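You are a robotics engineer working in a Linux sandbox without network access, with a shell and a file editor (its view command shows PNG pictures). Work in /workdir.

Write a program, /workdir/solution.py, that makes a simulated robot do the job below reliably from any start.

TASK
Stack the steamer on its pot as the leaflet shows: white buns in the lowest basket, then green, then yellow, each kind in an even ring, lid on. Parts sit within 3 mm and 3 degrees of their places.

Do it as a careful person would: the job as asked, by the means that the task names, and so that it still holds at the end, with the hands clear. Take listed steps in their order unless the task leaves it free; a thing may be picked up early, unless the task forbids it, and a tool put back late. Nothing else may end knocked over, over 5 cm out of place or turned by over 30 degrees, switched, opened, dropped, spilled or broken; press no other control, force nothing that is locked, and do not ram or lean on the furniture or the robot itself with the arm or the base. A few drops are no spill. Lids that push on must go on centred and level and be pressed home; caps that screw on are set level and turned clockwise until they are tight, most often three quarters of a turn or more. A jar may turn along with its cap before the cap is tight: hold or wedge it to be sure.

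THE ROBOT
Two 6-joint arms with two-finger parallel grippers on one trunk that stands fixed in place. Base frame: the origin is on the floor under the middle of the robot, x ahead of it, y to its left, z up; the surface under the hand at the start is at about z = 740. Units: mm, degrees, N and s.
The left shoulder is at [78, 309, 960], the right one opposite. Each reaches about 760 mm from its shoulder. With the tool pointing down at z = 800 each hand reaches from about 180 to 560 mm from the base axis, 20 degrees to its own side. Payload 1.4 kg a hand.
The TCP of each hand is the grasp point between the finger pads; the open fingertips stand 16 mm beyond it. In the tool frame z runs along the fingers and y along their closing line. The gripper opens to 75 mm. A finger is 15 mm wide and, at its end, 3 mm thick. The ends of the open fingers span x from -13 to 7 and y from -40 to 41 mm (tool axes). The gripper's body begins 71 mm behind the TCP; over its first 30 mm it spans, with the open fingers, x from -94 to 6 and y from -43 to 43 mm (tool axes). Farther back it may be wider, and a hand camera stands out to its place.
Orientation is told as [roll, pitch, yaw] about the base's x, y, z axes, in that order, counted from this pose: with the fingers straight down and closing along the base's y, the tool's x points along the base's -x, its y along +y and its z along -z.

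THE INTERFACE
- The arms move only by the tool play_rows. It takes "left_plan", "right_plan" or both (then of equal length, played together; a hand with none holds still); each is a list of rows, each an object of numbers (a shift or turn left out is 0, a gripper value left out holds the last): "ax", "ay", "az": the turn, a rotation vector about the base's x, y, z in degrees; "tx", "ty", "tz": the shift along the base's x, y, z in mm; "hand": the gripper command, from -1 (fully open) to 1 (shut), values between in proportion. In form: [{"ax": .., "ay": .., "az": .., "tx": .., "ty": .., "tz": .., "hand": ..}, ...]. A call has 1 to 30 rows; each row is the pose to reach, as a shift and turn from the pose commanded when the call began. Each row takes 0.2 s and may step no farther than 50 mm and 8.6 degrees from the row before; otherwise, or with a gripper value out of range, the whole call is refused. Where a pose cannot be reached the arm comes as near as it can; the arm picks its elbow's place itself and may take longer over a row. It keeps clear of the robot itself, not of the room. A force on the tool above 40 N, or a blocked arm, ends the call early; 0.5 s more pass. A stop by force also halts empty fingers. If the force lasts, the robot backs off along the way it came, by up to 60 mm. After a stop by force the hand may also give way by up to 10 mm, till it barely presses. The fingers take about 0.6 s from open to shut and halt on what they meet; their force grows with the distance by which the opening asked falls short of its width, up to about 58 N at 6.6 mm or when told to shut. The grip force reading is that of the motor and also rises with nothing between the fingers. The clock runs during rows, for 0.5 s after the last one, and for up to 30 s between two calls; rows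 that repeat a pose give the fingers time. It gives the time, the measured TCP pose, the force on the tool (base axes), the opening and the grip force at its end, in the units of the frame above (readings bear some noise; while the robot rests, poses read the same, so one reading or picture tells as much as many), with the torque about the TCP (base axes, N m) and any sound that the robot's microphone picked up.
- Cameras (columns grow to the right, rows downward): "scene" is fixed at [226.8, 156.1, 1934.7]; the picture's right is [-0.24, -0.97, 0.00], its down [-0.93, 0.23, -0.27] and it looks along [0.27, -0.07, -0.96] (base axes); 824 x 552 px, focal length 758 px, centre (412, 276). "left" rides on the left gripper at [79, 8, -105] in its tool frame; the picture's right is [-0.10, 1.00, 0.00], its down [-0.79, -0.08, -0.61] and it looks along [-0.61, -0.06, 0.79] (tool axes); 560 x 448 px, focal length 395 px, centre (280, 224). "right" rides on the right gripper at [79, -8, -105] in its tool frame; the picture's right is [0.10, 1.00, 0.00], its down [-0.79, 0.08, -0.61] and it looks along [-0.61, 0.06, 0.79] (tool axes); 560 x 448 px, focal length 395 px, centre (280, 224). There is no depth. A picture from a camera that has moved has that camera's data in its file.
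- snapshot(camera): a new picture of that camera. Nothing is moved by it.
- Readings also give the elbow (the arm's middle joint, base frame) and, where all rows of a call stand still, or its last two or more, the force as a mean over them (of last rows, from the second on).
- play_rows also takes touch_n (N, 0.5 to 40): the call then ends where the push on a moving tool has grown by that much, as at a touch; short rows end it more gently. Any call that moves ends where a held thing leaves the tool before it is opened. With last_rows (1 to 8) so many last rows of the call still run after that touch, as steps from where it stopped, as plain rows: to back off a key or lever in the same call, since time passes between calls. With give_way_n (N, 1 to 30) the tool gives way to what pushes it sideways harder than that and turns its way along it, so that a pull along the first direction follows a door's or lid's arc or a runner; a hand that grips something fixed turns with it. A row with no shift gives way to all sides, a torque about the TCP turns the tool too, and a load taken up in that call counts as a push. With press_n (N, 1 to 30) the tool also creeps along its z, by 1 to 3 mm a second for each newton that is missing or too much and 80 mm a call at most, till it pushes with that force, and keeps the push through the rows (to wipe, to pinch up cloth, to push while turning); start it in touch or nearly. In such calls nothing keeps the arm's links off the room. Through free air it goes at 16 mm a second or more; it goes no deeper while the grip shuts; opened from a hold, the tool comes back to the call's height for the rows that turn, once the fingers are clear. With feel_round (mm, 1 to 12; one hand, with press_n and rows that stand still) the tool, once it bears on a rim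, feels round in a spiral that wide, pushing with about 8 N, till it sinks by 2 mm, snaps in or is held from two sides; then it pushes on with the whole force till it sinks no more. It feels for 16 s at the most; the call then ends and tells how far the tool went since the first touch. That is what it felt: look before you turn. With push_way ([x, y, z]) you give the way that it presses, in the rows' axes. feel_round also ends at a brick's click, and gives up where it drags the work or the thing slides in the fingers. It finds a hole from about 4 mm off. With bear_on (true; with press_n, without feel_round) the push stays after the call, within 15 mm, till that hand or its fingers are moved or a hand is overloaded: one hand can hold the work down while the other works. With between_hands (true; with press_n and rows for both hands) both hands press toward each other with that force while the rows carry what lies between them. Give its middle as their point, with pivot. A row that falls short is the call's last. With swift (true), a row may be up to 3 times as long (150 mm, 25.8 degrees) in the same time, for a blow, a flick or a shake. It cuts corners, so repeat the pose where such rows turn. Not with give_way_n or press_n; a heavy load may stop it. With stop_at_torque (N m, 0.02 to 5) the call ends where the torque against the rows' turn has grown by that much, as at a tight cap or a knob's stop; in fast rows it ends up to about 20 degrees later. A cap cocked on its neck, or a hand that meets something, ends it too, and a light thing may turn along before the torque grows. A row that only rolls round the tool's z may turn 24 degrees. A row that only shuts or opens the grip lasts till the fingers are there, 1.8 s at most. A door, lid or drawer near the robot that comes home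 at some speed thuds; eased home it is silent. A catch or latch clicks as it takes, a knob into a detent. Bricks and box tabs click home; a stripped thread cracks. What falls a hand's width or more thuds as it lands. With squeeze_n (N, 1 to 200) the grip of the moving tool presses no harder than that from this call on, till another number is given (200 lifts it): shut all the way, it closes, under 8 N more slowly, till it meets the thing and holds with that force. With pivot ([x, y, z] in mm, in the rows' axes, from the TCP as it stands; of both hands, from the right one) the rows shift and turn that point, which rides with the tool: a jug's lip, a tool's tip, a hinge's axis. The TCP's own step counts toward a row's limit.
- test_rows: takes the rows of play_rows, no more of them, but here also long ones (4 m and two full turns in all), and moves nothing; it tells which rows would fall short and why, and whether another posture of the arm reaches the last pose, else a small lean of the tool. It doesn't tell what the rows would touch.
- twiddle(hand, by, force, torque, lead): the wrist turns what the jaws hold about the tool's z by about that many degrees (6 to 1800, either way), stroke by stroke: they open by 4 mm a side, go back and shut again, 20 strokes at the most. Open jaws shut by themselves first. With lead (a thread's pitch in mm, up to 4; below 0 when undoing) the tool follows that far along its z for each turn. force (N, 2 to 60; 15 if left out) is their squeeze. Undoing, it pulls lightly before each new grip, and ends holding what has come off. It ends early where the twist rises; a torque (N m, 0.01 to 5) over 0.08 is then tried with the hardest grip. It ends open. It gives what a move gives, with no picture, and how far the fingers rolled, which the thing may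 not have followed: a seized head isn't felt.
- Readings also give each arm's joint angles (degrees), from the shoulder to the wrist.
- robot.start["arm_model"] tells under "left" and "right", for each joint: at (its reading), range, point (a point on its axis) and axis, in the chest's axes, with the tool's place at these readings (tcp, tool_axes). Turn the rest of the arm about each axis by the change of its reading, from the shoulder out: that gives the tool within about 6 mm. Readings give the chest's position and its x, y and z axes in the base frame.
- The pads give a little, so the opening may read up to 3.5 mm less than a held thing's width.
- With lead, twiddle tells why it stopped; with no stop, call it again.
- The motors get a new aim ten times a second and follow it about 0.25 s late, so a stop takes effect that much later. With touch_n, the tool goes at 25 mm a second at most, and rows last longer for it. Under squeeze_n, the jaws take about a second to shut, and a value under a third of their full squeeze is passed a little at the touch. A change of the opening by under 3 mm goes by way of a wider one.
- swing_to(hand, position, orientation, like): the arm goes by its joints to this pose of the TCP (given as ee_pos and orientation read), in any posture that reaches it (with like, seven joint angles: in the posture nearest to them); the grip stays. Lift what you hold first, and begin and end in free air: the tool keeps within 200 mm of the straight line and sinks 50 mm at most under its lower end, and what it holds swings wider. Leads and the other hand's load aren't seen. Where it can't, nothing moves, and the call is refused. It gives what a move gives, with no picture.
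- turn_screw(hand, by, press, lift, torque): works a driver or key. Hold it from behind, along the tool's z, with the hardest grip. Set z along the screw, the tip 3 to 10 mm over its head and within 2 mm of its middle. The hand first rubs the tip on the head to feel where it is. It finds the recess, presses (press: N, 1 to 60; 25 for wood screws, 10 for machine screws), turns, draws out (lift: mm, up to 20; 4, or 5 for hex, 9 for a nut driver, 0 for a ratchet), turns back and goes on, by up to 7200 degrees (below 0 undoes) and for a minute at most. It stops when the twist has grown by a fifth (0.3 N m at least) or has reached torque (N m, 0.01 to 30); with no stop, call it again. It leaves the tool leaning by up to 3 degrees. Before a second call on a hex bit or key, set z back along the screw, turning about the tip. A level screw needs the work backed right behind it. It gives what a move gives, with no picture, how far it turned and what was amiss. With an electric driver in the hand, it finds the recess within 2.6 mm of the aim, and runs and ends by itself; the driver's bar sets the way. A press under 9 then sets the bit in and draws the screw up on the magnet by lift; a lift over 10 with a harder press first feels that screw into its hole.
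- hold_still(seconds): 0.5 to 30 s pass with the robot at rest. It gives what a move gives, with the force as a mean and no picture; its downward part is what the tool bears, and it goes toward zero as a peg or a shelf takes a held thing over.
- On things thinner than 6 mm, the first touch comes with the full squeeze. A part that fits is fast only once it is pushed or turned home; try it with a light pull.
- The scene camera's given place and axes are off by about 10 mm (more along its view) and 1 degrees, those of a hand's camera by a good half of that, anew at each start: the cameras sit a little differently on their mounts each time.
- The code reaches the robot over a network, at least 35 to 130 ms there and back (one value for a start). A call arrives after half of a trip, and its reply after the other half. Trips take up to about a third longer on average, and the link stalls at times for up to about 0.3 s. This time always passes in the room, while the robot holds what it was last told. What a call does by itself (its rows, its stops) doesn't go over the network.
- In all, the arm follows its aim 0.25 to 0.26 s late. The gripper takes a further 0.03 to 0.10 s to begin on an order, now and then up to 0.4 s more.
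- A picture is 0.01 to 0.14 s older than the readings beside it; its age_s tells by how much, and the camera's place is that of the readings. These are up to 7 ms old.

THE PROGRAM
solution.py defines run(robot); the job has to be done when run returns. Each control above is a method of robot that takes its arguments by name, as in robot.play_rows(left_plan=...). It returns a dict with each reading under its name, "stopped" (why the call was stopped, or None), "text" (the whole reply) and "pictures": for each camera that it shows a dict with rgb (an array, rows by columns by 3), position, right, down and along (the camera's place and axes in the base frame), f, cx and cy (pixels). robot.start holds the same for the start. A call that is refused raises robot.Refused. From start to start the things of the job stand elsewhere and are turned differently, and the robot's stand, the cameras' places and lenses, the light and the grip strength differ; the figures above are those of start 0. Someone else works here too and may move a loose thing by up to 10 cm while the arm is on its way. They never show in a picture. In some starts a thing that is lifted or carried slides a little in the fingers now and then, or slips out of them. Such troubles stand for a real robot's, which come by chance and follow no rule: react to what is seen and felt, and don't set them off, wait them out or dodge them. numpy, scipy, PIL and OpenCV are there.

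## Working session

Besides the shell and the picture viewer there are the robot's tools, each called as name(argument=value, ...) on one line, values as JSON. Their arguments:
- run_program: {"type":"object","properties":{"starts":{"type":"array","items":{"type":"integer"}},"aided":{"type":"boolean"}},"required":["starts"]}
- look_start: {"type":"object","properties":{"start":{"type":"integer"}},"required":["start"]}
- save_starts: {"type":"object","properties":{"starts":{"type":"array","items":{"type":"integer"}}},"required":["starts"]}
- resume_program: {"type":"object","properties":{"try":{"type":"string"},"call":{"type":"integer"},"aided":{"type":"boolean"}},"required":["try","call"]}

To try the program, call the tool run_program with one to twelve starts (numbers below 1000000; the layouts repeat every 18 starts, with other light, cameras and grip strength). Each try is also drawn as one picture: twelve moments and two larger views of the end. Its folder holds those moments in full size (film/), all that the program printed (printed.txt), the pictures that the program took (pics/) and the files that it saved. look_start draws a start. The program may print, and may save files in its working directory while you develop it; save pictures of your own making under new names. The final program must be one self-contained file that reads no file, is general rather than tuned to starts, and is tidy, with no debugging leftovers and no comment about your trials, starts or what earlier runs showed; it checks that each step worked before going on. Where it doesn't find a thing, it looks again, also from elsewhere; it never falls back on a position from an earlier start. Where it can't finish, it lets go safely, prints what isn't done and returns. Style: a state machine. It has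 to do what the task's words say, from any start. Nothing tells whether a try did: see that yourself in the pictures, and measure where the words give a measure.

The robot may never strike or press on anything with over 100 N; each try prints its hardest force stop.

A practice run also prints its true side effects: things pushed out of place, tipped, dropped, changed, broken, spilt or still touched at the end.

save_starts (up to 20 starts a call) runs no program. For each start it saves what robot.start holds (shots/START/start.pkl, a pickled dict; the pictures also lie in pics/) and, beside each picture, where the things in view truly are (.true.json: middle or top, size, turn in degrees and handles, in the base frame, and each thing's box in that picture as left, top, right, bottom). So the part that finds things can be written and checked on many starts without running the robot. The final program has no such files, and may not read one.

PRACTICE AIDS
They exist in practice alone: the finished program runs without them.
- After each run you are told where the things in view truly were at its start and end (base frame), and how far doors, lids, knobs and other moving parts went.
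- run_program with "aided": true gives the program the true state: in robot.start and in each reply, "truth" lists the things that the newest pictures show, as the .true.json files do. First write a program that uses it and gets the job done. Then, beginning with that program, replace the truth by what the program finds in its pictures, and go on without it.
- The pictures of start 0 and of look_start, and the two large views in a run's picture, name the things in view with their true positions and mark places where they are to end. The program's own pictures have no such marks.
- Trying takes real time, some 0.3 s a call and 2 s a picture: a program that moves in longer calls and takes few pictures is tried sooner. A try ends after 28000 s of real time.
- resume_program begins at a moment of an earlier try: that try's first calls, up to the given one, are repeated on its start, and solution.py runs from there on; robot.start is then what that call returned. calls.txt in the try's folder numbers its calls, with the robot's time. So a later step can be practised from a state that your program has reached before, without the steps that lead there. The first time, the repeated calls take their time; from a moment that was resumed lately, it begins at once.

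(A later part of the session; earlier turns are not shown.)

```bash
cd /workdir && ls && ls dev dev/src runs && wc -l dev/src/* && cat dev/src/a_head.py dev/src/b_vision.py
```

```text
dev
pics
runs
shots
solution.py
start0
dev:
all0.png
all1.png
all2.png
build.py
c1.py
cam.py
col.py
contacts.py
det.pkl
e1.py
e2.py
e3.py
e4.py
emod.py
emod2.py
fing.py
fing2.py
jl.py
jl2.py
jl3.py
joints.py
kin.py
l1.py
layouts.py
leaf0.png
lib.py
log.sh
m.png
meas.py
mkplace.py
mont.py
obs.pkl
p2.png
p3.png
p5.png
p7.png
part.sh
place.py
pnp.pkl
pnp.py
rect.py
replay.py
seatlog.py
show.py
src
src_011
src_013
t1.py
t10.py
t11.py
t12.py
t13.py
t14.py
t15.py
t16.py
t17.py
t18.py
t19.py
t2.py
t20.py
t21.py
t22.py
t23.py
t3.py
t4.py
t5.py
t6.py
t7.py
t8.py
t9.py
x_lid.py
x_probe.py
xlib.py

dev/src:
a_head.py
b_vision.py
c_parts.py
d_arm.py
e_hand.py
f_world.py
g_plan.py
h_job.py
z_dev.py

runs:
002_start6
003_start0
004_start8
005_start0
006_start0
006_start11
006_start4
007_start11
008_start11
009_start11
010_start11
011_start11
011_start4
011_start6
012_start7
012_start8
013_start19
013_start20
013_start26
014_start1
   109 dev/src/a_head.py
   373 dev/src/b_vision.py
   204 dev/src/c_parts.py
   168 dev/src/d_arm.py
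   252 dev/src/e_hand.py
   372 dev/src/f_world.py
   166 dev/src/g_plan.py
   546 dev/src/h_job.py
    52 dev/src/z_dev.py
  2242 total
"""Stacks a bamboo steamer on its pot and fills it as its leaflet shows.

The arms' readings are some degrees off, so every picture of a known part
refines a model of each arm's error, and every grasp and set-down is aimed
from a picture taken just before it. Units: mm, degrees, N.
"""
from contextlib import contextmanager, suppress
from itertools import chain, islice, product

import cv2
import numpy as np
from scipy.spatial.transform import Rotation

UP = np.array([0.0, 0.0, 1.0])
TOOL_DOWN = np.diag([-1.0, 1.0, -1.0])
HANDS = ("left", "right")

# The parts. Outlines are (radius, height) pairs.
TABLE_Z = 740.0
TRAY_FLOOR = 4.0
POT_HEIGHT, POT_RIM = 75.0, (63.5, 81.0)
BASKET_HEIGHT, BASKET_RIM = 54.0, (64.0, 70.0)
BUN_OUTLINE = np.array([(11.1, 0), (13.8, 1.5), (15.6, 4), (16.6, 7), (16.8, 10), (16.1, 13.5),
                        (14.5, 17), (11.9, 20.6), (8.6, 23.8), (3.3, 28.7)], float)
DUMPLING_OUTLINE = np.array([(13, 0), (14.5, 2), (15.4, 7), (15.4, 25), (3, 30)], float)
OUTLINES = {"white": BUN_OUTLINE, "green": BUN_OUTLINE, "yellow": DUMPLING_OUTLINE}
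BUN_MIDDLE = 13.0
TIPPED_TILTS = {"white": (134.0,), "green": (134.0,), "yellow": (90.0, 158.0)}
TRAY_SIDE, TRAY_HEIGHT = 300.0, 12.0
FOOT, BASKET_DEPTH, BEVEL = 7.0, 43.0, 0.8
LID_EDGE, LID_BAR, LID_HEIGHT = 24.0, 45.5, 51.0
WEAVE_DEPTH, WEAVE_PERIOD, WEAVE_ANGLE = 2.0, 25.75, 45.0
POT_HANDLE_DROP, POT_HANDLE_TUBE = 17.2, 4.2
POT_HANDLE = dict(start=80.0, reach=107.8, half=27.9, corner=14.2)
WAISTS = {"white": 10.0, "green": 10.0, "yellow": 15.0}
RIMS = {"pot": POT_RIM, "basket": BASKET_RIM, "lid": BASKET_RIM}
MIDDLES = {"pot": POT_HEIGHT, "basket": BASKET_HEIGHT, "lid": LID_EDGE, **dict.fromkeys(OUTLINES, BUN_MIDDLE)}

# The leaflet: each basket's kind of bun, their number and their ring's radius.
LAYERS = (("white", 5, 38.2), ("green", 5, 38.2), ("yellow", 4, 34.8))

# The robot. A finger's edge is (x, thickness, z) in the tool's frame.
FINGER_EDGE = np.array([(6.1, 21.5, -45.8), (5.7, 7.5, -11.2), (6.0, 2.4, 16.1), (4.8, 0, 16),
                        (-7.9, 0, 15.8), (-45, 1.6, -29.1)])
PADS = np.array([-2.0, 0.0, 7.0])
LINK_MASSES = (1.2, 1.0, 0.5, 0.9)
ELBOW_RANGE = (6.0, 140.0)
PARKING = (36.0, 220.0, 1000.0, -3.0)
TRUNK_FRONT, TRUNK_SIDE = 70.0, 170.0
PLATE_FRONT, PLATE_SIDE, PLATE_TOP, PLATE_THICKNESS = 165.0, 445.0, 858.0, 40.0


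# ---------------------------------------------------------------- geometry

def turn(rotvec):
    """Matrix of a rotation vector in degrees."""
    return Rotation.from_rotvec(rotvec, degrees=True).as_matrix()


def about(axis, degrees):
    """Matrices of turns about the x, y or z axis."""
    a = np.radians(degrees)
    i, j = (axis + 1) % 3, (axis + 2) % 3
    matrix = np.zeros(np.shape(a) + (3, 3))
    matrix[..., axis, axis] = 1
    matrix[..., i, i] = matrix[..., j, j] = np.cos(a)
    matrix[..., j, i], matrix[..., i, j] = np.sin(a), -np.sin(a)
    return matrix


def apply(matrices, vectors):
    return (matrices @ np.asarray(vectors)[..., None])[..., 0]


def rotvec_of(matrix):
    return Rotation.from_matrix(matrix).as_rotvec(degrees=True)


def tool_axes(yaw, lean, roll=0.0):
    """Tool orientation whose fingers lean from the vertical toward the heading yaw."""
    return about(2, yaw) @ about(1, -lean) @ about(0, roll) @ TOOL_DOWN


def tilt_to(axis):
    """The least turn that takes the vertical to an axis."""
    across = np.cross(UP, axis)
    return turn(np.degrees(np.arctan2(np.linalg.norm(across), axis[2])) * unit(across + 1e-12))


def unit(v):
    return v / np.linalg.norm(v, axis=-1, keepdims=True)


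def heading(degrees):
    a = np.radians(degrees)
    return np.stack([np.cos(a), np.sin(a), np.zeros_like(a)], -1)


def bearing(v):
    return float(np.degrees(np.arctan2(v[1], v[0])))


def wrap(angle, period=360.0):
    return (angle + period / 2) % period - period / 2


def ramp(x, low, high):
    return np.clip((x - low) / (high - low), 0.0, 1.0)


# ---------------------------------------------------------------- pictures

def log_colours(rgb):
    """Brightness, red over green and green over blue, as logarithms."""
    log = np.log(cv2.GaussianBlur(rgb, (0, 0), 0.9) + 8.0)
    return np.dstack([log[..., 1], log[..., 0] - log[..., 1], log[..., 1] - log[..., 2]])


def table_grey(colours):
    """The commonest light neutral colour, which is the table's."""
    light, red, yellow = colours[::3, ::3].reshape(-1, 3).T
    neutral = (light > 4.45) & (abs(red) < 0.2) & (abs(yellow) < 0.2) & (red - yellow > -0.12)
    if neutral.sum() < 300:
        return np.array([5.0, 0.0, 0.05], np.float32)
    return np.median(np.c_[light, red, yellow][neutral], axis=0)


class View:
    """One picture with the pose of its camera."""

    def __init__(self, picture, grey=None):
        self.rgb = np.asarray(picture["rgb"], np.float32)
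        self.f = picture["f"]
        self.centre = np.array([picture["cx"], picture["cy"]]) - 0.5
        self.position = np.array(picture["position"], float)
        axes = np.c_[picture["right"], picture["down"], picture["along"]]
        self.axes = Rotation.from_matrix(axes).as_matrix()
        colours = log_colours(self.rgb)
        self.grey = table_grey(colours) if grey is None else grey
        self.colours = colours - self.grey
        self.light = np.ascontiguousarray(self.colours[..., 0])
        self.free = np.pad(np.ones(np.subtract(self.light.shape, 6), np.float32), 3)
        self._likeness = {}

    def project(self, points):
        local = (points - self.position) @ self.axes
        return local[..., :2] / np.maximum(local[..., 2:], 1.0) * self.f + self.centre

    def rays(self, pixels):
        flat = (pixels - self.centre) / self.f
        return unit(np.concatenate([flat, np.ones_like(flat[..., :1])], -1) @ self.axes.T)

    def on_plane(self, pixels, z):
        rays = self.rays(pixels)
        return self.position + rays * (z - self.position[2]) / np.minimum(rays[..., 2:], -1e-3)

    @staticmethod
    def sample(image, pixels):
        pixels = np.atleast_2d(pixels).astype(np.float32)
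        grid = pixels.reshape(pixels.shape[0], -1, 2)
        values = cv2.remap(image, grid[..., 0], grid[..., 1], cv2.INTER_LINEAR)
        return values.reshape(pixels.shape[:-1] + image.shape[2:])

    def _hull(self, points):
        pixels = np.clip(np.rint(self.project(points)), -20000, 20000).astype(np.int32)
        return cv2.fillConvexPoly(np.zeros_like(self.free), cv2.convexHull(pixels), 1.0)

    def hide(self, *hulls):
        """Leaves out of all fits what the hulls of these sets of points cover."""
        self.free = self.free * (1 - cv2.dilate(np.max([self._hull(points) for points in hulls], 0), np.ones((7, 7))))

    def keep(self, points):
        self.free = self.free * self._hull(points)

    def sees(self, points):
        """Which points fall on a part of the picture that the hand does not hide."""
        return self.sample(self.free, self.project(points)) > 0.99

    def likeness(self, kind):
        """How much each pixel looks like this kind of thing, from 0 to 1."""
        if kind not in self._likeness:
            light, red, yellow = np.moveaxis(self.colours, -1, 0)
            if kind == "green":
                like = np.minimum(ramp(yellow, 0.15, 0.38), ramp(-red, 0.02, 0.14))
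            elif kind == "yellow":
                off_bamboo = yellow - 1.9 * red
                dough = ramp(off_bamboo, 0.08, 0.26) * ramp(red, -0.06, 0.0) * ramp(yellow, 0.2, 0.34)
                like = np.maximum(dough, ramp(-off_bamboo, 0.08, 0.18) * ramp(red, 0.14, 0.22))
            else:
                neutral = ramp(red, -0.16, -0.04) * ramp(-red - yellow, -0.42, -0.24) * ramp(light, -1.0, -0.6)
                like = neutral * (0.3 + 0.7 * ramp(red + yellow + 0.12 * light, -0.04, 0.14))
            self._likeness[kind] = like.astype(np.float32)
        return self._likeness[kind]


STEP = 0.5


def scan_lines(pixels, normals, reach):
    offsets = np.arange(-round(reach / STEP), round(reach / STEP) + 1) * STEP
    return offsets, pixels[:, None] + offsets[None, :, None] * normals[:, None]


def slope(profiles, sigma=1.0):
    """Smoothed derivative of sampled lines, per pixel."""
    x = np.arange(-6, 7) * STEP
    kernel = x * np.exp(-x * x / (2 * sigma * sigma))
    kernel /= (kernel * x).sum()
    return cv2.filter2D(profiles, -1, kernel[None].astype(np.float32), borderType=cv2.BORDER_REPLICATE)


def strongest(offsets, response, reach):
    """Offset and height of the best peak on each line; nearer peaks are preferred."""
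    weighted = response * np.exp(-0.5 * (offsets / reach) ** 2) * (abs(offsets) <= reach)
    peak = (response[:, 1:-1] >= response[:, :-2]) & (response[:, 1:-1] >= response[:, 2:])
    index = np.argmax(weighted[:, 1:-1] * peak, axis=1) + 1
    rows = np.arange(len(response))
    before, at, after = (response[rows, index + k] for k in (-1, 0, 1))
    shift = np.clip(0.5 * (before - after) / np.minimum(before - 2 * at + after, -1e-9), -1, 1)
    found = peak[rows, index - 1] & (abs(offsets[index]) <= reach)
    return offsets[index] + shift * STEP, at * found


def colour_edge(view, pixels, normals, reach, polarity=0):
    """The strongest colour step along each normal; polarity 1 wants it to get brighter."""
    offsets, lines = scan_lines(pixels, normals, reach + 3)
    rgb = view.sample(view.rgb, lines)
    change = slope(rgb, 0.9)
    size = np.linalg.norm(change, axis=2) / (np.linalg.norm(rgb, axis=2).mean(1, keepdims=True) + 40)
    size = size * (np.reshape(polarity, (-1, 1)) * change.sum(2) >= 0)
    found, strength = strongest(offsets, size, reach)
    clear = view.sample(view.free, pixels + found[:, None] * normals) > 0.99
    return found, ramp(strength, 0.004, 0.02) * clear


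class Fit:
    """Where a round part stands in a picture, and how well its edges were found."""

    def __init__(self, origin, axis):
        self.origin = np.array(origin, float)
        self.axis = np.array(axis, float)
        self.information = np.zeros((6, 6))
        self.support = self.closeness = self.seen = 0.0


def fit_edges(view, fit, contour, search, reaches, shift_sd, tilt_sd):
    """Moves a fit till its contour lies on the edges that search finds near it."""
    start, prior = fit.origin.copy(), 1 / np.r_[np.broadcast_to(shift_sd, 3), [np.radians(tilt_sd)] * 3] ** 2
    tilted = np.zeros(3)
    for reach in reaches:
        points, outward = contour(fit)
        pixels = view.project(points)
        local = (points - view.position) @ view.axes
        normals = unit((outward @ view.axes)[:, :2])
        pull = np.c_[normals, -(normals * local[:, :2]).sum(1) / local[:, 2]] * view.f / local[:, 2:]
        pull = pull @ view.axes.T
        jacobian = np.c_[pull, np.cross(points - fit.origin, pull)]
        offsets, quality = search(pixels, normals, reach)
        state = np.r_[fit.origin - start, tilted]
        step = np.zeros(6)
        for scale in np.geomspace(max(reach / 2, 1.0), max(reach / 5, 0.7), 4):
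            weight = quality / (1 + ((offsets - jacobian @ step) / scale) ** 2) ** 2
            information = jacobian.T @ (jacobian * weight[:, None]) / (4 * scale ** 2)
            gradient = jacobian.T @ (weight * offsets) / (4 * scale ** 2) - prior * state
            step = np.linalg.solve(information + np.diag(prior), gradient)
        fit.origin = fit.origin + step[:3]
        fit.axis = turn(np.degrees(step[3:])) @ fit.axis
        tilted += step[3:]
    visible = view.sample(view.free, pixels) > 0.99
    miss = abs(offsets - jacobian @ step)
    fit.information, fit.seen = information, visible.mean()
    fit.support = (quality * (miss < 1.3)).sum() / max(visible.sum(), 1)
    fit.closeness = (quality / (1 + (miss / 0.8) ** 2)).sum() / max(visible.sum(), 1)
    return fit


# ---------------------------------------------------------------- buns

def bun_contour(view, kind, fit, count=56):
    """Points spread evenly over a bun's outline as the camera sees it, with their outward normals."""
    outline = OUTLINES[kind]
    sight = fit.origin - view.position
    distance = np.linalg.norm(sight)
    sight = sight / distance
    across = unit(np.cross(sight, view.axes[:, 1]))
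    angles = np.linspace(0, 2 * np.pi, 97)[:, None]
    outward = unit(np.cos(angles) * across + np.sin(angles) * np.cross(sight, across) - sight * 16 / distance)
    up = outward @ fit.axis
    radial = unit(outward - up[:, None] * fit.axis + 1e-9)
    extent = np.outer((outward * radial).sum(1), outline[:, 0]) + np.outer(up, outline[:, 1])
    radius, height = outline[np.argmax(extent, axis=1)].T
    points = radial * radius[:, None] + np.outer(height - BUN_MIDDLE, fit.axis)
    gone = np.r_[0, np.cumsum(np.linalg.norm(np.diff(np.cross(points, sight), axis=0), axis=1) + 1e-3)]
    marks = np.linspace(0, gone[-1], count, endpoint=False)
    even = np.stack([np.interp(marks, gone, column) for column in np.c_[points, outward].T], 1)
    return fit.origin + even[:, :3], unit(even[:, 3:])


def fit_bun(view, kind, middle, axis=UP, shift_sd=25.0, tilt_sd=0.01, reaches=None):
    like = view.likeness(kind)

    def search(pixels, normals, reach):
        offsets, lines = scan_lines(pixels, normals, reach + 3)
        found, strength = strongest(offsets, -slope(view.sample(like, lines), 1.4), reach)
        edge = pixels + found[:, None] * normals
        quality = ramp(strength, 0.012, 0.04) * (view.sample(view.free, edge) > 0.99)
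        if reach > 3:
            return found, quality
        finer, sharp = colour_edge(view, edge, normals, 1.5)
        return found + finer * (sharp > 0.5), quality

    size = 17 * view.f / np.linalg.norm(middle - view.position)
    reaches = reaches or (max(0.4 * size, 5), max(0.25 * size, 4), max(0.12 * size, 3.5), 3, 3)
    return fit_edges(view, Fit(middle, axis), lambda fit: bun_contour(view, kind, fit), search,
                     reaches, shift_sd, tilt_sd)


def find_held_bun(view, kind, middle, axis):
    """The best fit of a held bun, in the tool's frame, where it may have slid in the pads."""
    def fitted(start):
        return fit_edges(view, Fit(start, axis), lambda fit: bun_contour(view, kind, fit),
                         lambda *line: colour_edge(view, *line), (9, 6, 4, 3), (4.0, 1.5, 4.0), 0.01)

    best = fitted(middle)
    if best.support < 0.7:
        others = [fitted(middle + far * view.axes[:, 1]) for far in (-12, -8, -4, 4, 8)]
        best = max([best] + [fit for fit in others if fit.support > best.support + 0.15], key=lambda fit: fit.support)
    return best


def bun_spots(view, kind, z, stride=3):
    """Bun-sized blobs of a kind's colour whose middles would lie at height z, best first."""
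    rows, columns = view.free.shape
    pixels = np.stack(np.meshgrid(np.arange(0, columns, stride), np.arange(0, rows, stride)), -1).astype(float)
    points = view.on_plane(pixels, z)
    depth = (points - view.position) @ view.axes[:, 2]
    size = np.clip(17 * view.f / np.maximum(depth, 1), 4, 90)
    sums = cv2.integral(np.dstack([view.likeness(kind) * view.free, view.free]))

    def mean(offset, half):
        low, high = (np.clip(np.rint(pixels + (offset + side * half) * size[..., None] + 0.5).astype(int),
                             0, [columns, rows]) for side in (-1, 1))
        total = (sums[high[..., 1], high[..., 0]] + sums[low[..., 1], low[..., 0]]
                 - sums[low[..., 1], high[..., 0]] - sums[high[..., 1], low[..., 0]])
        return total[..., 0] / np.maximum(total[..., 1], 1e-3), total[..., 1] / (2 * half * size) ** 2

    inside, shown = mean(np.zeros(2), 0.62)
    around = np.sort([mean(1.45 * way[:2], 0.2)[0] for way in heading(np.arange(0, 360, 30.0))], axis=0)
    score = (inside - 0.5 * around[8] - 0.5 * around.mean(0)) * ramp(shown, 0.4, 0.9)
    score = (score * (inside > 0.45) * (size > 4.5)).astype(np.float32)
    spots = []
    while len(spots) < 10 and score.max() > 0.09:
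        at = np.unravel_index(np.argmax(score), score.shape)
        spots.append(points[at])
        score[np.linalg.norm(pixels - pixels[at], axis=-1) < 1.3 * size[at]] = 0
    return spots


def has_colour(view, kind, fit):
    """Whether the inside of a fitted outline has the kind's colours."""
    edge = view.project(bun_contour(view, kind, fit, 24)[0])
    middle = edge.mean(0)
    pixels = np.concatenate([middle + share * (edge - middle) for share in (0.25, 0.45, 0.65, 0.8)])
    pixels = pixels[view.sample(view.free, pixels) > 0.99]
    if len(pixels) < 20:
        return False
    light, red, yellow = view.sample(view.colours, pixels).T
    like = view.sample(view.likeness(kind), pixels)
    if kind == "white":
        return np.median(like) > 0.55 and np.percentile(light, 80) > -0.1
    if kind == "yellow":
        return like.mean() > 0.55 and (yellow - 1.9 * red > 0.15).mean() > 0.1
    return like.mean() > 0.7


def tipped_axes(kind, count):
    """The axes of a bun that has tipped over toward each of so many headings."""
    return [np.sin(tilt) * way + np.cos(tilt) * UP for tilt in np.radians(TIPPED_TILTS[kind])
            for way in heading(np.arange(count) * 360.0 / count)]


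def height_of_middle(kind, axis):
    """How far the middle of a part with this axis lies over its lowest point."""
    if kind not in OUTLINES:
        return MIDDLES[kind]
    return (OUTLINES[kind] - [0, BUN_MIDDLE]).dot([np.hypot(*axis[:2]), -axis[2]]).max()


def find_buns(view, kind, z, wanted, expected, lost=False, slack=0.2, least_seen=0.55):
    """Fits of all buns of a kind on a surface at height z. Expected ones come first; a lost one may lie tipped."""
    fits = []
    for spot, axis in ([(bun.middle, bun.axis) for bun in expected if view.sees(bun.middle[None]).all()]
                       + [(spot, UP) for spot in bun_spots(view, kind, z + BUN_MIDDLE)]):
        if not wanted(spot) or any(np.linalg.norm((spot - other.origin)[:2]) < 14 for other in fits):
            continue
        fit = fit_bun(view, kind, spot, axis)
        if fit.support < 0.55 and fit.seen > least_seen:
            start = view.on_plane(view.project(fit.origin), spot[2])
            fit = fit_bun(view, kind, start, axis)
            if lost and 0.2 < fit.support < 0.55 and has_colour(view, kind, fit):
                others = [fit_bun(view, kind, start, other) for other in tipped_axes(kind, 8)]
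                fit = max([fit] + [other for other in others if other.support > 0.65], key=lambda fit: fit.support)
        nearness = np.linalg.norm(fit.origin - view.position) / np.linalg.norm(spot - view.position)
        if (fit.seen > least_seen and fit.support > 0.55 and abs(nearness - 1) < slack and has_colour(view, kind, fit)
                and all(np.linalg.norm(fit.origin - other.origin) > 20 for other in fits)):
            fits.append(fit)
    return fits


def bun_axis(views, kind, middle):
    """The axis with which a bun's outline fits some views best, an upright one being favoured."""
    def agreement(axis):
        return np.mean([fit_bun(view, kind, middle, axis, 2.5, reaches=(7, 5, 3, 3)).closeness for view in views])

    tipped = max(tipped_axes(kind, 24), key=agreement)
    dbg('  axis', kind, 'upright', round(agreement(UP), 2), 'tipped', round(agreement(tipped), 2), tipped.round(2))  #DBG
    return tipped if agreement(tipped) > agreement(UP) + 0.04 else UP


# ---------------------------------------------------------------- rims

def circle(view, fit, radius, height=0.0, count=72):
    """Points on a circle about a fit's axis, with the normals of its picture."""
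    first = unit(np.cross(fit.axis, [0.3, 1.0, 0.0]))
    angles = np.linspace(0, 2 * np.pi, count, endpoint=False)[:, None]
    radial = np.cos(angles) * first + np.sin(angles) * np.cross(fit.axis, first)
    points = fit.origin + radius * radial + height * fit.axis
    outward = unit(np.cross(np.cross(fit.axis, radial), points - view.position))
    return points, outward * np.sign(((points - fit.origin - height * fit.axis) * outward).sum(1, keepdims=True))


def fit_rim(view, radii, middle, axis=UP, reach=10.0, shift_sd=20.0, tilt_sd=4.0):
    """Fits a flat light ring: roughly by both its edges at once, then by each of them."""
    fit = Fit(middle, axis)

    def band(pixels, normals, reach):
        width = ((view.project(circle(view, fit, radii[1])[0]) - pixels) * normals).sum(1)
        offsets, lines = scan_lines(pixels, normals, reach + 3)
        beyond = lines + (width[:, None] * normals)[:, None]
        rise = np.tanh(slope(view.sample(view.light, lines), 1.2) / 0.06)
        fall = np.tanh(np.linalg.norm(slope(view.sample(view.colours, beyond), 1.2), axis=2) / 0.06)
        found, strength = strongest(offsets, (rise + 0.6 * fall) * view.sample(view.free, lines), reach)
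        return found, ramp(strength, 0.4, 1.1)

    fit_edges(view, fit, lambda fit: circle(view, fit, radii[0]), band,
              (reach, reach, max(reach / 2, 4), 4), shift_sd, tilt_sd)
    return fit_rim_edges(view, radii, fit, (2.5, 2, 2), shift_sd, tilt_sd)


def fit_rim_edges(view, radii, fit, reaches, shift_sd, tilt_sd):
    def both(fit):
        return [np.concatenate(pair) for pair in zip(*(circle(view, fit, radius) for radius in radii))]

    def edges(pixels, normals, reach):
        return colour_edge(view, pixels, normals, reach, np.arange(len(pixels)) < len(pixels) // 2)

    return fit_edges(view, fit, both, edges, reaches, shift_sd, tilt_sd)


def rim_spots(view, radii, z, around, span, cell=2.5):
    """Yields the places within span of a point where such a ring may lie at height z, best first."""
    steps = np.arange(-span - 95, span + 95, cell)
    points = np.stack(np.broadcast_arrays(around[0] + steps[None], around[1] + steps[:, None], z), -1)
    pixels = view.project(points)
    light = cv2.GaussianBlur(view.sample(view.light, pixels), (0, 0), 0.7)
    free = cv2.erode(view.sample(view.free, pixels), np.ones((5, 5)))
    slopes = np.stack(np.gradient(light)[::-1])
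    slopes *= free / (np.hypot(*slopes) + 0.04)
    grid = np.stack(np.meshgrid(*[np.arange(-38, 39) * cell] * 2))
    radius = np.hypot(*grid) + 1e-6
    score = np.zeros_like(light)
    for scale in (0.9, 0.95, 1.0, 1.05, 1.1):
        ring = sum(sign * np.exp(-0.5 * ((radius - r * scale) / 2.0) ** 2) for sign, r in zip((1, -0.7), radii))
        kernel = (grid / radius * ring / abs(ring).sum()).astype(np.float32)
        score = np.maximum(score, sum(cv2.filter2D(slopes[k], -1, kernel[k], borderType=cv2.BORDER_CONSTANT)
                                      for k in (0, 1)))
    score[np.linalg.norm(points[..., :2] - around[:2], axis=-1) > span] = 0
    while score.max() > 0.06:
        at = np.unravel_index(np.argmax(score), score.shape)
        yield points[at]
        score[np.linalg.norm(points - points[at], axis=-1) < 14] = 0
```

```bash
cd /workdir && cat dev/src/c_parts.py
```

```text
# ---------------------------------------------------------------- fingers, handles and slats

def fit_shape(view, shape, start, spread, reaches, polarity=1):
    """Fits numbers that give edge pixels and their normals; returns them with the share of edges found."""
    values, nudges = np.array(start, float), np.eye(len(start)) * 1e-2
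    prior = 1 / np.square(spread)
    for reach in reaches:
        pixels, normals = shape(values)
        jacobian = np.stack([((shape(values + nudge)[0] - pixels) * normals).sum(1) for nudge in nudges], 1) / 1e-2
        offsets, quality = colour_edge(view, pixels, normals, reach, polarity)
        step = np.zeros(len(values))
        for scale in np.geomspace(max(reach / 2, 1.0), max(reach / 5, 0.6), 4):
            weight = quality / (1 + ((offsets - jacobian @ step) / scale) ** 2) ** 2 / (2 * scale ** 2)
            step = np.linalg.solve(jacobian.T @ (jacobian * weight[:, None]) + np.diag(prior),
                                   jacobian.T @ (weight * offsets) - prior * (values - start))
        values = values + step
    return values, float(np.mean(quality * (abs(offsets - jacobian @ step) < 1.3)))


def along(corners, counts):
    """Points spread over the sides of an open polygon, with each side's direction."""
    shares = [np.arange(1, count + 1)[:, None] / (count + 1) for count in counts]
    sides = np.diff(corners, axis=0)
    points = np.vstack([corner + share * side for corner, share, side in zip(corners, shares, sides)])
    return points, np.repeat(unit(sides), counts, axis=0)


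def finger_edges(width):
    halves = [along(FINGER_EDGE * [1, side, 1] + [0, side * width / 2, 0], (10, 8, 2, 4, 8)) for side in (1, -1)]
    return np.vstack([halves[0][0], halves[1][0]]), np.vstack([halves[0][1], -halves[1][1]])


def fit_mount(view, width):
    """A camera's true place and axes on its hand, from a view posed in the tool's frame."""
    points, directions = finger_edges(width)

    def shape(values):
        moved = [view.project(p @ turn(values[3:]).T + values[:3]) for p in (points, points + 0.01 * directions)]
        return moved[0], unit(moved[1] - moved[0])[:, ::-1] * [-1, 1]

    normals, light = shape(np.zeros(6))[1], view.light
    wide, deep = np.arange(-18, 18.1, 0.9), np.arange(-15, 15.1, 2.5)
    shifts = np.stack(np.meshgrid(wide, wide, deep), -1).reshape(-1, 3) @ view.axes.T
    pixels = view.project(points + shifts[:, None])
    contrast = np.tanh(2 * (view.sample(light, pixels + 3 * normals) - view.sample(light, pixels - 3 * normals)))
    start = np.r_[shifts[np.argmax(contrast.sum(1))], 0, 0, 0]
    values, support = fit_shape(view, shape, start, (5, 5, 5, 0.4, 0.4, 0.4), (7, 4, 3, 2, 2))
    return (view.position - values[:3]) @ turn(values[3:]), turn(values[3:]).T @ view.axes, support


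def hand_hulls(width):
    """Convex sets of tool points that cover what a hand's camera sees of the hand."""
    waist = [(6, 7.5, -11), (6, 0, -11), (-30, 0, -11)]
    root = [(6, 22, -46), (6, 0, -46), (-45, 0, -29), (-45, 12, -35), (6, 26, -75), (6, 0, -75)]
    fingers = [np.vstack([part, waist]) * [1, side, 1] + [0, side * width / 2, 0]
               for part in (FINGER_EDGE[2:5], root) for side in (1, -1)]
    body = np.array([(x, y, z) for x, z in ((-62, -32), (-62, -85), (6, -85)) for y in (-90, 90)], float)
    return fingers + [body]


def tube_edges(view, points, directions, radius):
    """Both edges of a tube in the picture, with their outward normals."""
    outward = unit(np.cross(directions, points - view.position))
    points, outward = np.vstack([points, points]), np.vstack([outward, -outward])
    pixels = view.project(points + radius * outward)
    return pixels, unit(view.project(points + (radius + 0.1) * outward) - pixels)


def tube_contrast(view, points, directions, radius):
    """How much darker than its surroundings a tube is just inside both its edges, up to 1."""
    pixels, normals = tube_edges(view, points, directions, radius)
    outside, inside = (view.sample(view.light, pixels + side * normals) for side in (2.0, -2.0))
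    return np.tanh((outside - inside) / 0.12).reshape(2, -1).min(0)


def bow(start, reach, half, corner):
    """The middle line of a U-shaped handle that reaches along x, with its directions."""
    bends = np.arange(15, 90, 15.0)
    points = np.vstack([np.linspace([start, half, 0], [reach - corner, half, 0], 6),
                        [reach - corner, half - corner, 0] + corner * heading(90 - bends),
                        np.linspace([reach, half - corner, 0], [reach, 0, 0], 4)[:-1]])
    ways = heading(-np.r_[np.zeros(6), bends, np.full(3, 90.0)])
    return [np.vstack([v, v * [1, -1, 1]]) for v in (points, ways)]


def pot_yaw(view, fit):
    """Heading of the line through the pot's handles, or None where they do not show."""
    line, directions = (np.vstack([v, v * [-1, -1, 1]]) for v in bow(**POT_HANDLE))

    def placed(yaw):
        points = fit.origin + line @ about(2, yaw).T - POT_HANDLE_DROP * UP
        over_rim = view.on_plane(view.project(points), fit.origin[2]) - fit.origin
        shown = view.sees(points) & (np.linalg.norm(over_rim, axis=1) > POT_RIM[1] + 5)
        return points, directions @ about(2, yaw).T, shown

    def outlined(yaw):
        points, ways, shown = placed(yaw)
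        return (tube_contrast(view, points, ways, POT_HANDLE_TUBE) * shown).sum()

    yaw = max(np.arange(0, 180, 1.0), key=outlined)
    shown = placed(yaw)[2]
    if outlined(yaw) < 6.0 or shown.sum() < 20:
        return None

    def shape(values):
        points, ways, _ = placed(values[0])
        return tube_edges(view, points[shown], ways[shown], values[1])

    values, support = fit_shape(view, shape, (yaw, POT_HANDLE_TUBE), (2.0, 0.2), (3, 2, 2))
    return values[0] if support > 0.5 else None


def pattern(view, fit, depth, shows):
    """Places on a disc that lies some depth under a rim, and the fine detail of their colours.

    shows picks places, given a function that tells how far from the axis their sight lines pass a height.
    """
    steps = np.arange(-56, 56.1, 0.8)
    grid = np.stack(np.broadcast_arrays(steps[None], steps[:, None], -depth), -1)
    level = tilt_to(fit.axis)
    points, eye = fit.origin + grid @ level.T, (view.position - fit.origin) @ level

    def passing(height):
        return np.linalg.norm((grid + (eye - grid) * (height + depth) / (eye[2] + depth))[..., :2], axis=-1)

    shown = view.sees(points) & shows(passing)
    values = view.sample(view.colours, view.project(points)) * shown[..., None]
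    smooth, weight = (cv2.GaussianBlur(image.astype(np.float32), (0, 0), 10) for image in (values, shown))
    return grid[shown], (values - smooth / (weight[..., None] + 1e-6))[shown].T


def across_stripes(places, detail):
    """The heading across parallel stripes, and the share of the detail that they make up."""
    def striped(yaw):
        across = places @ heading(yaw) + 60
        low, part = across.astype(int), across % 1
        sums, counts = (np.bincount(low, w * (1 - part), 122) + np.bincount(low + 1, w * part, 122)
                        for w in (detail, 1.0))
        return (sums ** 2 / (counts + 3)).sum() / (detail ** 2).sum()

    yaw = max(np.arange(0, 180, 3.0), key=striped)
    near = np.arange(-3, 3.1, 0.5)
    yaw += max(near, key=lambda step: striped(yaw + step))
    curve = np.polyfit(near / 2, [striped(yaw + step) for step in near / 2], 2)
    return yaw + float(np.clip(-curve[1] / (2 * min(curve[0], -1e-9)), -1, 1)), curve[2]


def slat_yaw(view, fit):
    """Heading across a basket's slats, or None where they do not show."""
    places, (light, _, _) = pattern(view, fit, BASKET_DEPTH,
                                    lambda passing: (passing(-BASKET_DEPTH) < 52) & (passing(0) < 60))
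    if len(places) < 3500:
        return None
    yaw, share = across_stripes(places, np.tanh(light / 0.3))
    return yaw if share > 0.6 else None


def weave_yaw(view, fit):
    """Heading across the lid's handle, from the diagonals of its weave, or None where there is no weave."""
    places, (light, _, yellow) = pattern(view, fit, WEAVE_DEPTH, lambda passing: (passing(-WEAVE_DEPTH) < 56) & (
        np.min([passing(height) for height in (0, 12, 26)], axis=0) > 26))
    if len(places) < 2000 or light.std() > 0.13:
        return None
    yaw, share = across_stripes(places, yellow)
    wave = abs(np.mean(yellow * np.exp(2j * np.pi * (places @ heading(yaw)) / WEAVE_PERIOD))) / yellow.std()
    return yaw - WEAVE_ANGLE if share > 0.3 and wave > 0.36 else None


YAW_FINDERS = {"pot": pot_yaw, "basket": slat_yaw, "lid": weave_yaw}


def fit_held(view, kind, middle, axis):
    """Fits the rim and the wall's lower edge of a basket or lid that is near the camera and partly out of view."""
    count, (inner, outer) = 120, BASKET_RIM
    # Radius, height, the side that shows (1 toward the camera, -1 away, 0 both) and the edge's polarity.
    rings = np.array([(inner, 0, 0, 1), (outer, -BEVEL, 1, -1), (outer - BEVEL / 2, -BEVEL / 2, -1, 0),
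                      (outer, FOOT + BEVEL - MIDDLES[kind], 1, 0)])

    def contour(fit):
        return [np.concatenate(parts) for parts in zip(*(circle(view, fit, *ring[:2], count) for ring in rings))]

    points, (side, polarity) = contour(Fit(middle, axis))[0], np.repeat(rings[:, 2:], count, axis=0).T
    radial = np.cross(np.cross(axis, points - middle), axis)
    facing = (unit(radial) * unit(view.position - points)).sum(1) - 0.05
    used = (facing * side >= 0) & ((points - view.position) @ view.axes[:, 2] > 20)
    return fit_edges(view, Fit(middle, axis), lambda fit: [part[used] for part in contour(fit)],
                     lambda pixels, normals, reach: colour_edge(view, pixels, normals, reach, polarity[used]),
                     (14, 10, 6, 4, 3, 2.5), (2.0, 0.7 if kind == "basket" else 2.0, 2.0), 2.0)


def find_held(view, kind, middle, axis):
    """The best fit of a held basket or lid, in the tool's frame, where it may have slid or swung in the pads."""
    first = Fit(middle, axis)
    best, chance = fit_held(view, kind, middle, axis), np.random.default_rng(0)
    for attempt in range(360):
        if best.support > np.interp(attempt, (0, 30, 60, 240), (0.9, 0.88, 0.8, 0.72)):
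            break
        base, size = [(best, 1.0), (best, 3.0), (first, 3.0 + attempt / 60)][attempt % 3]
        swung = turn(chance.normal(size=3) * size * [1.3 if kind == "lid" else 0.2, 1, 0])
        start = PADS + swung @ (base.origin - PADS) + chance.normal(size=3) * size * [0.9, 0, 0.9]
        best = max(best, fit_held(view, kind, start, swung @ base.axis), key=lambda fit: fit.support)
    return best
```

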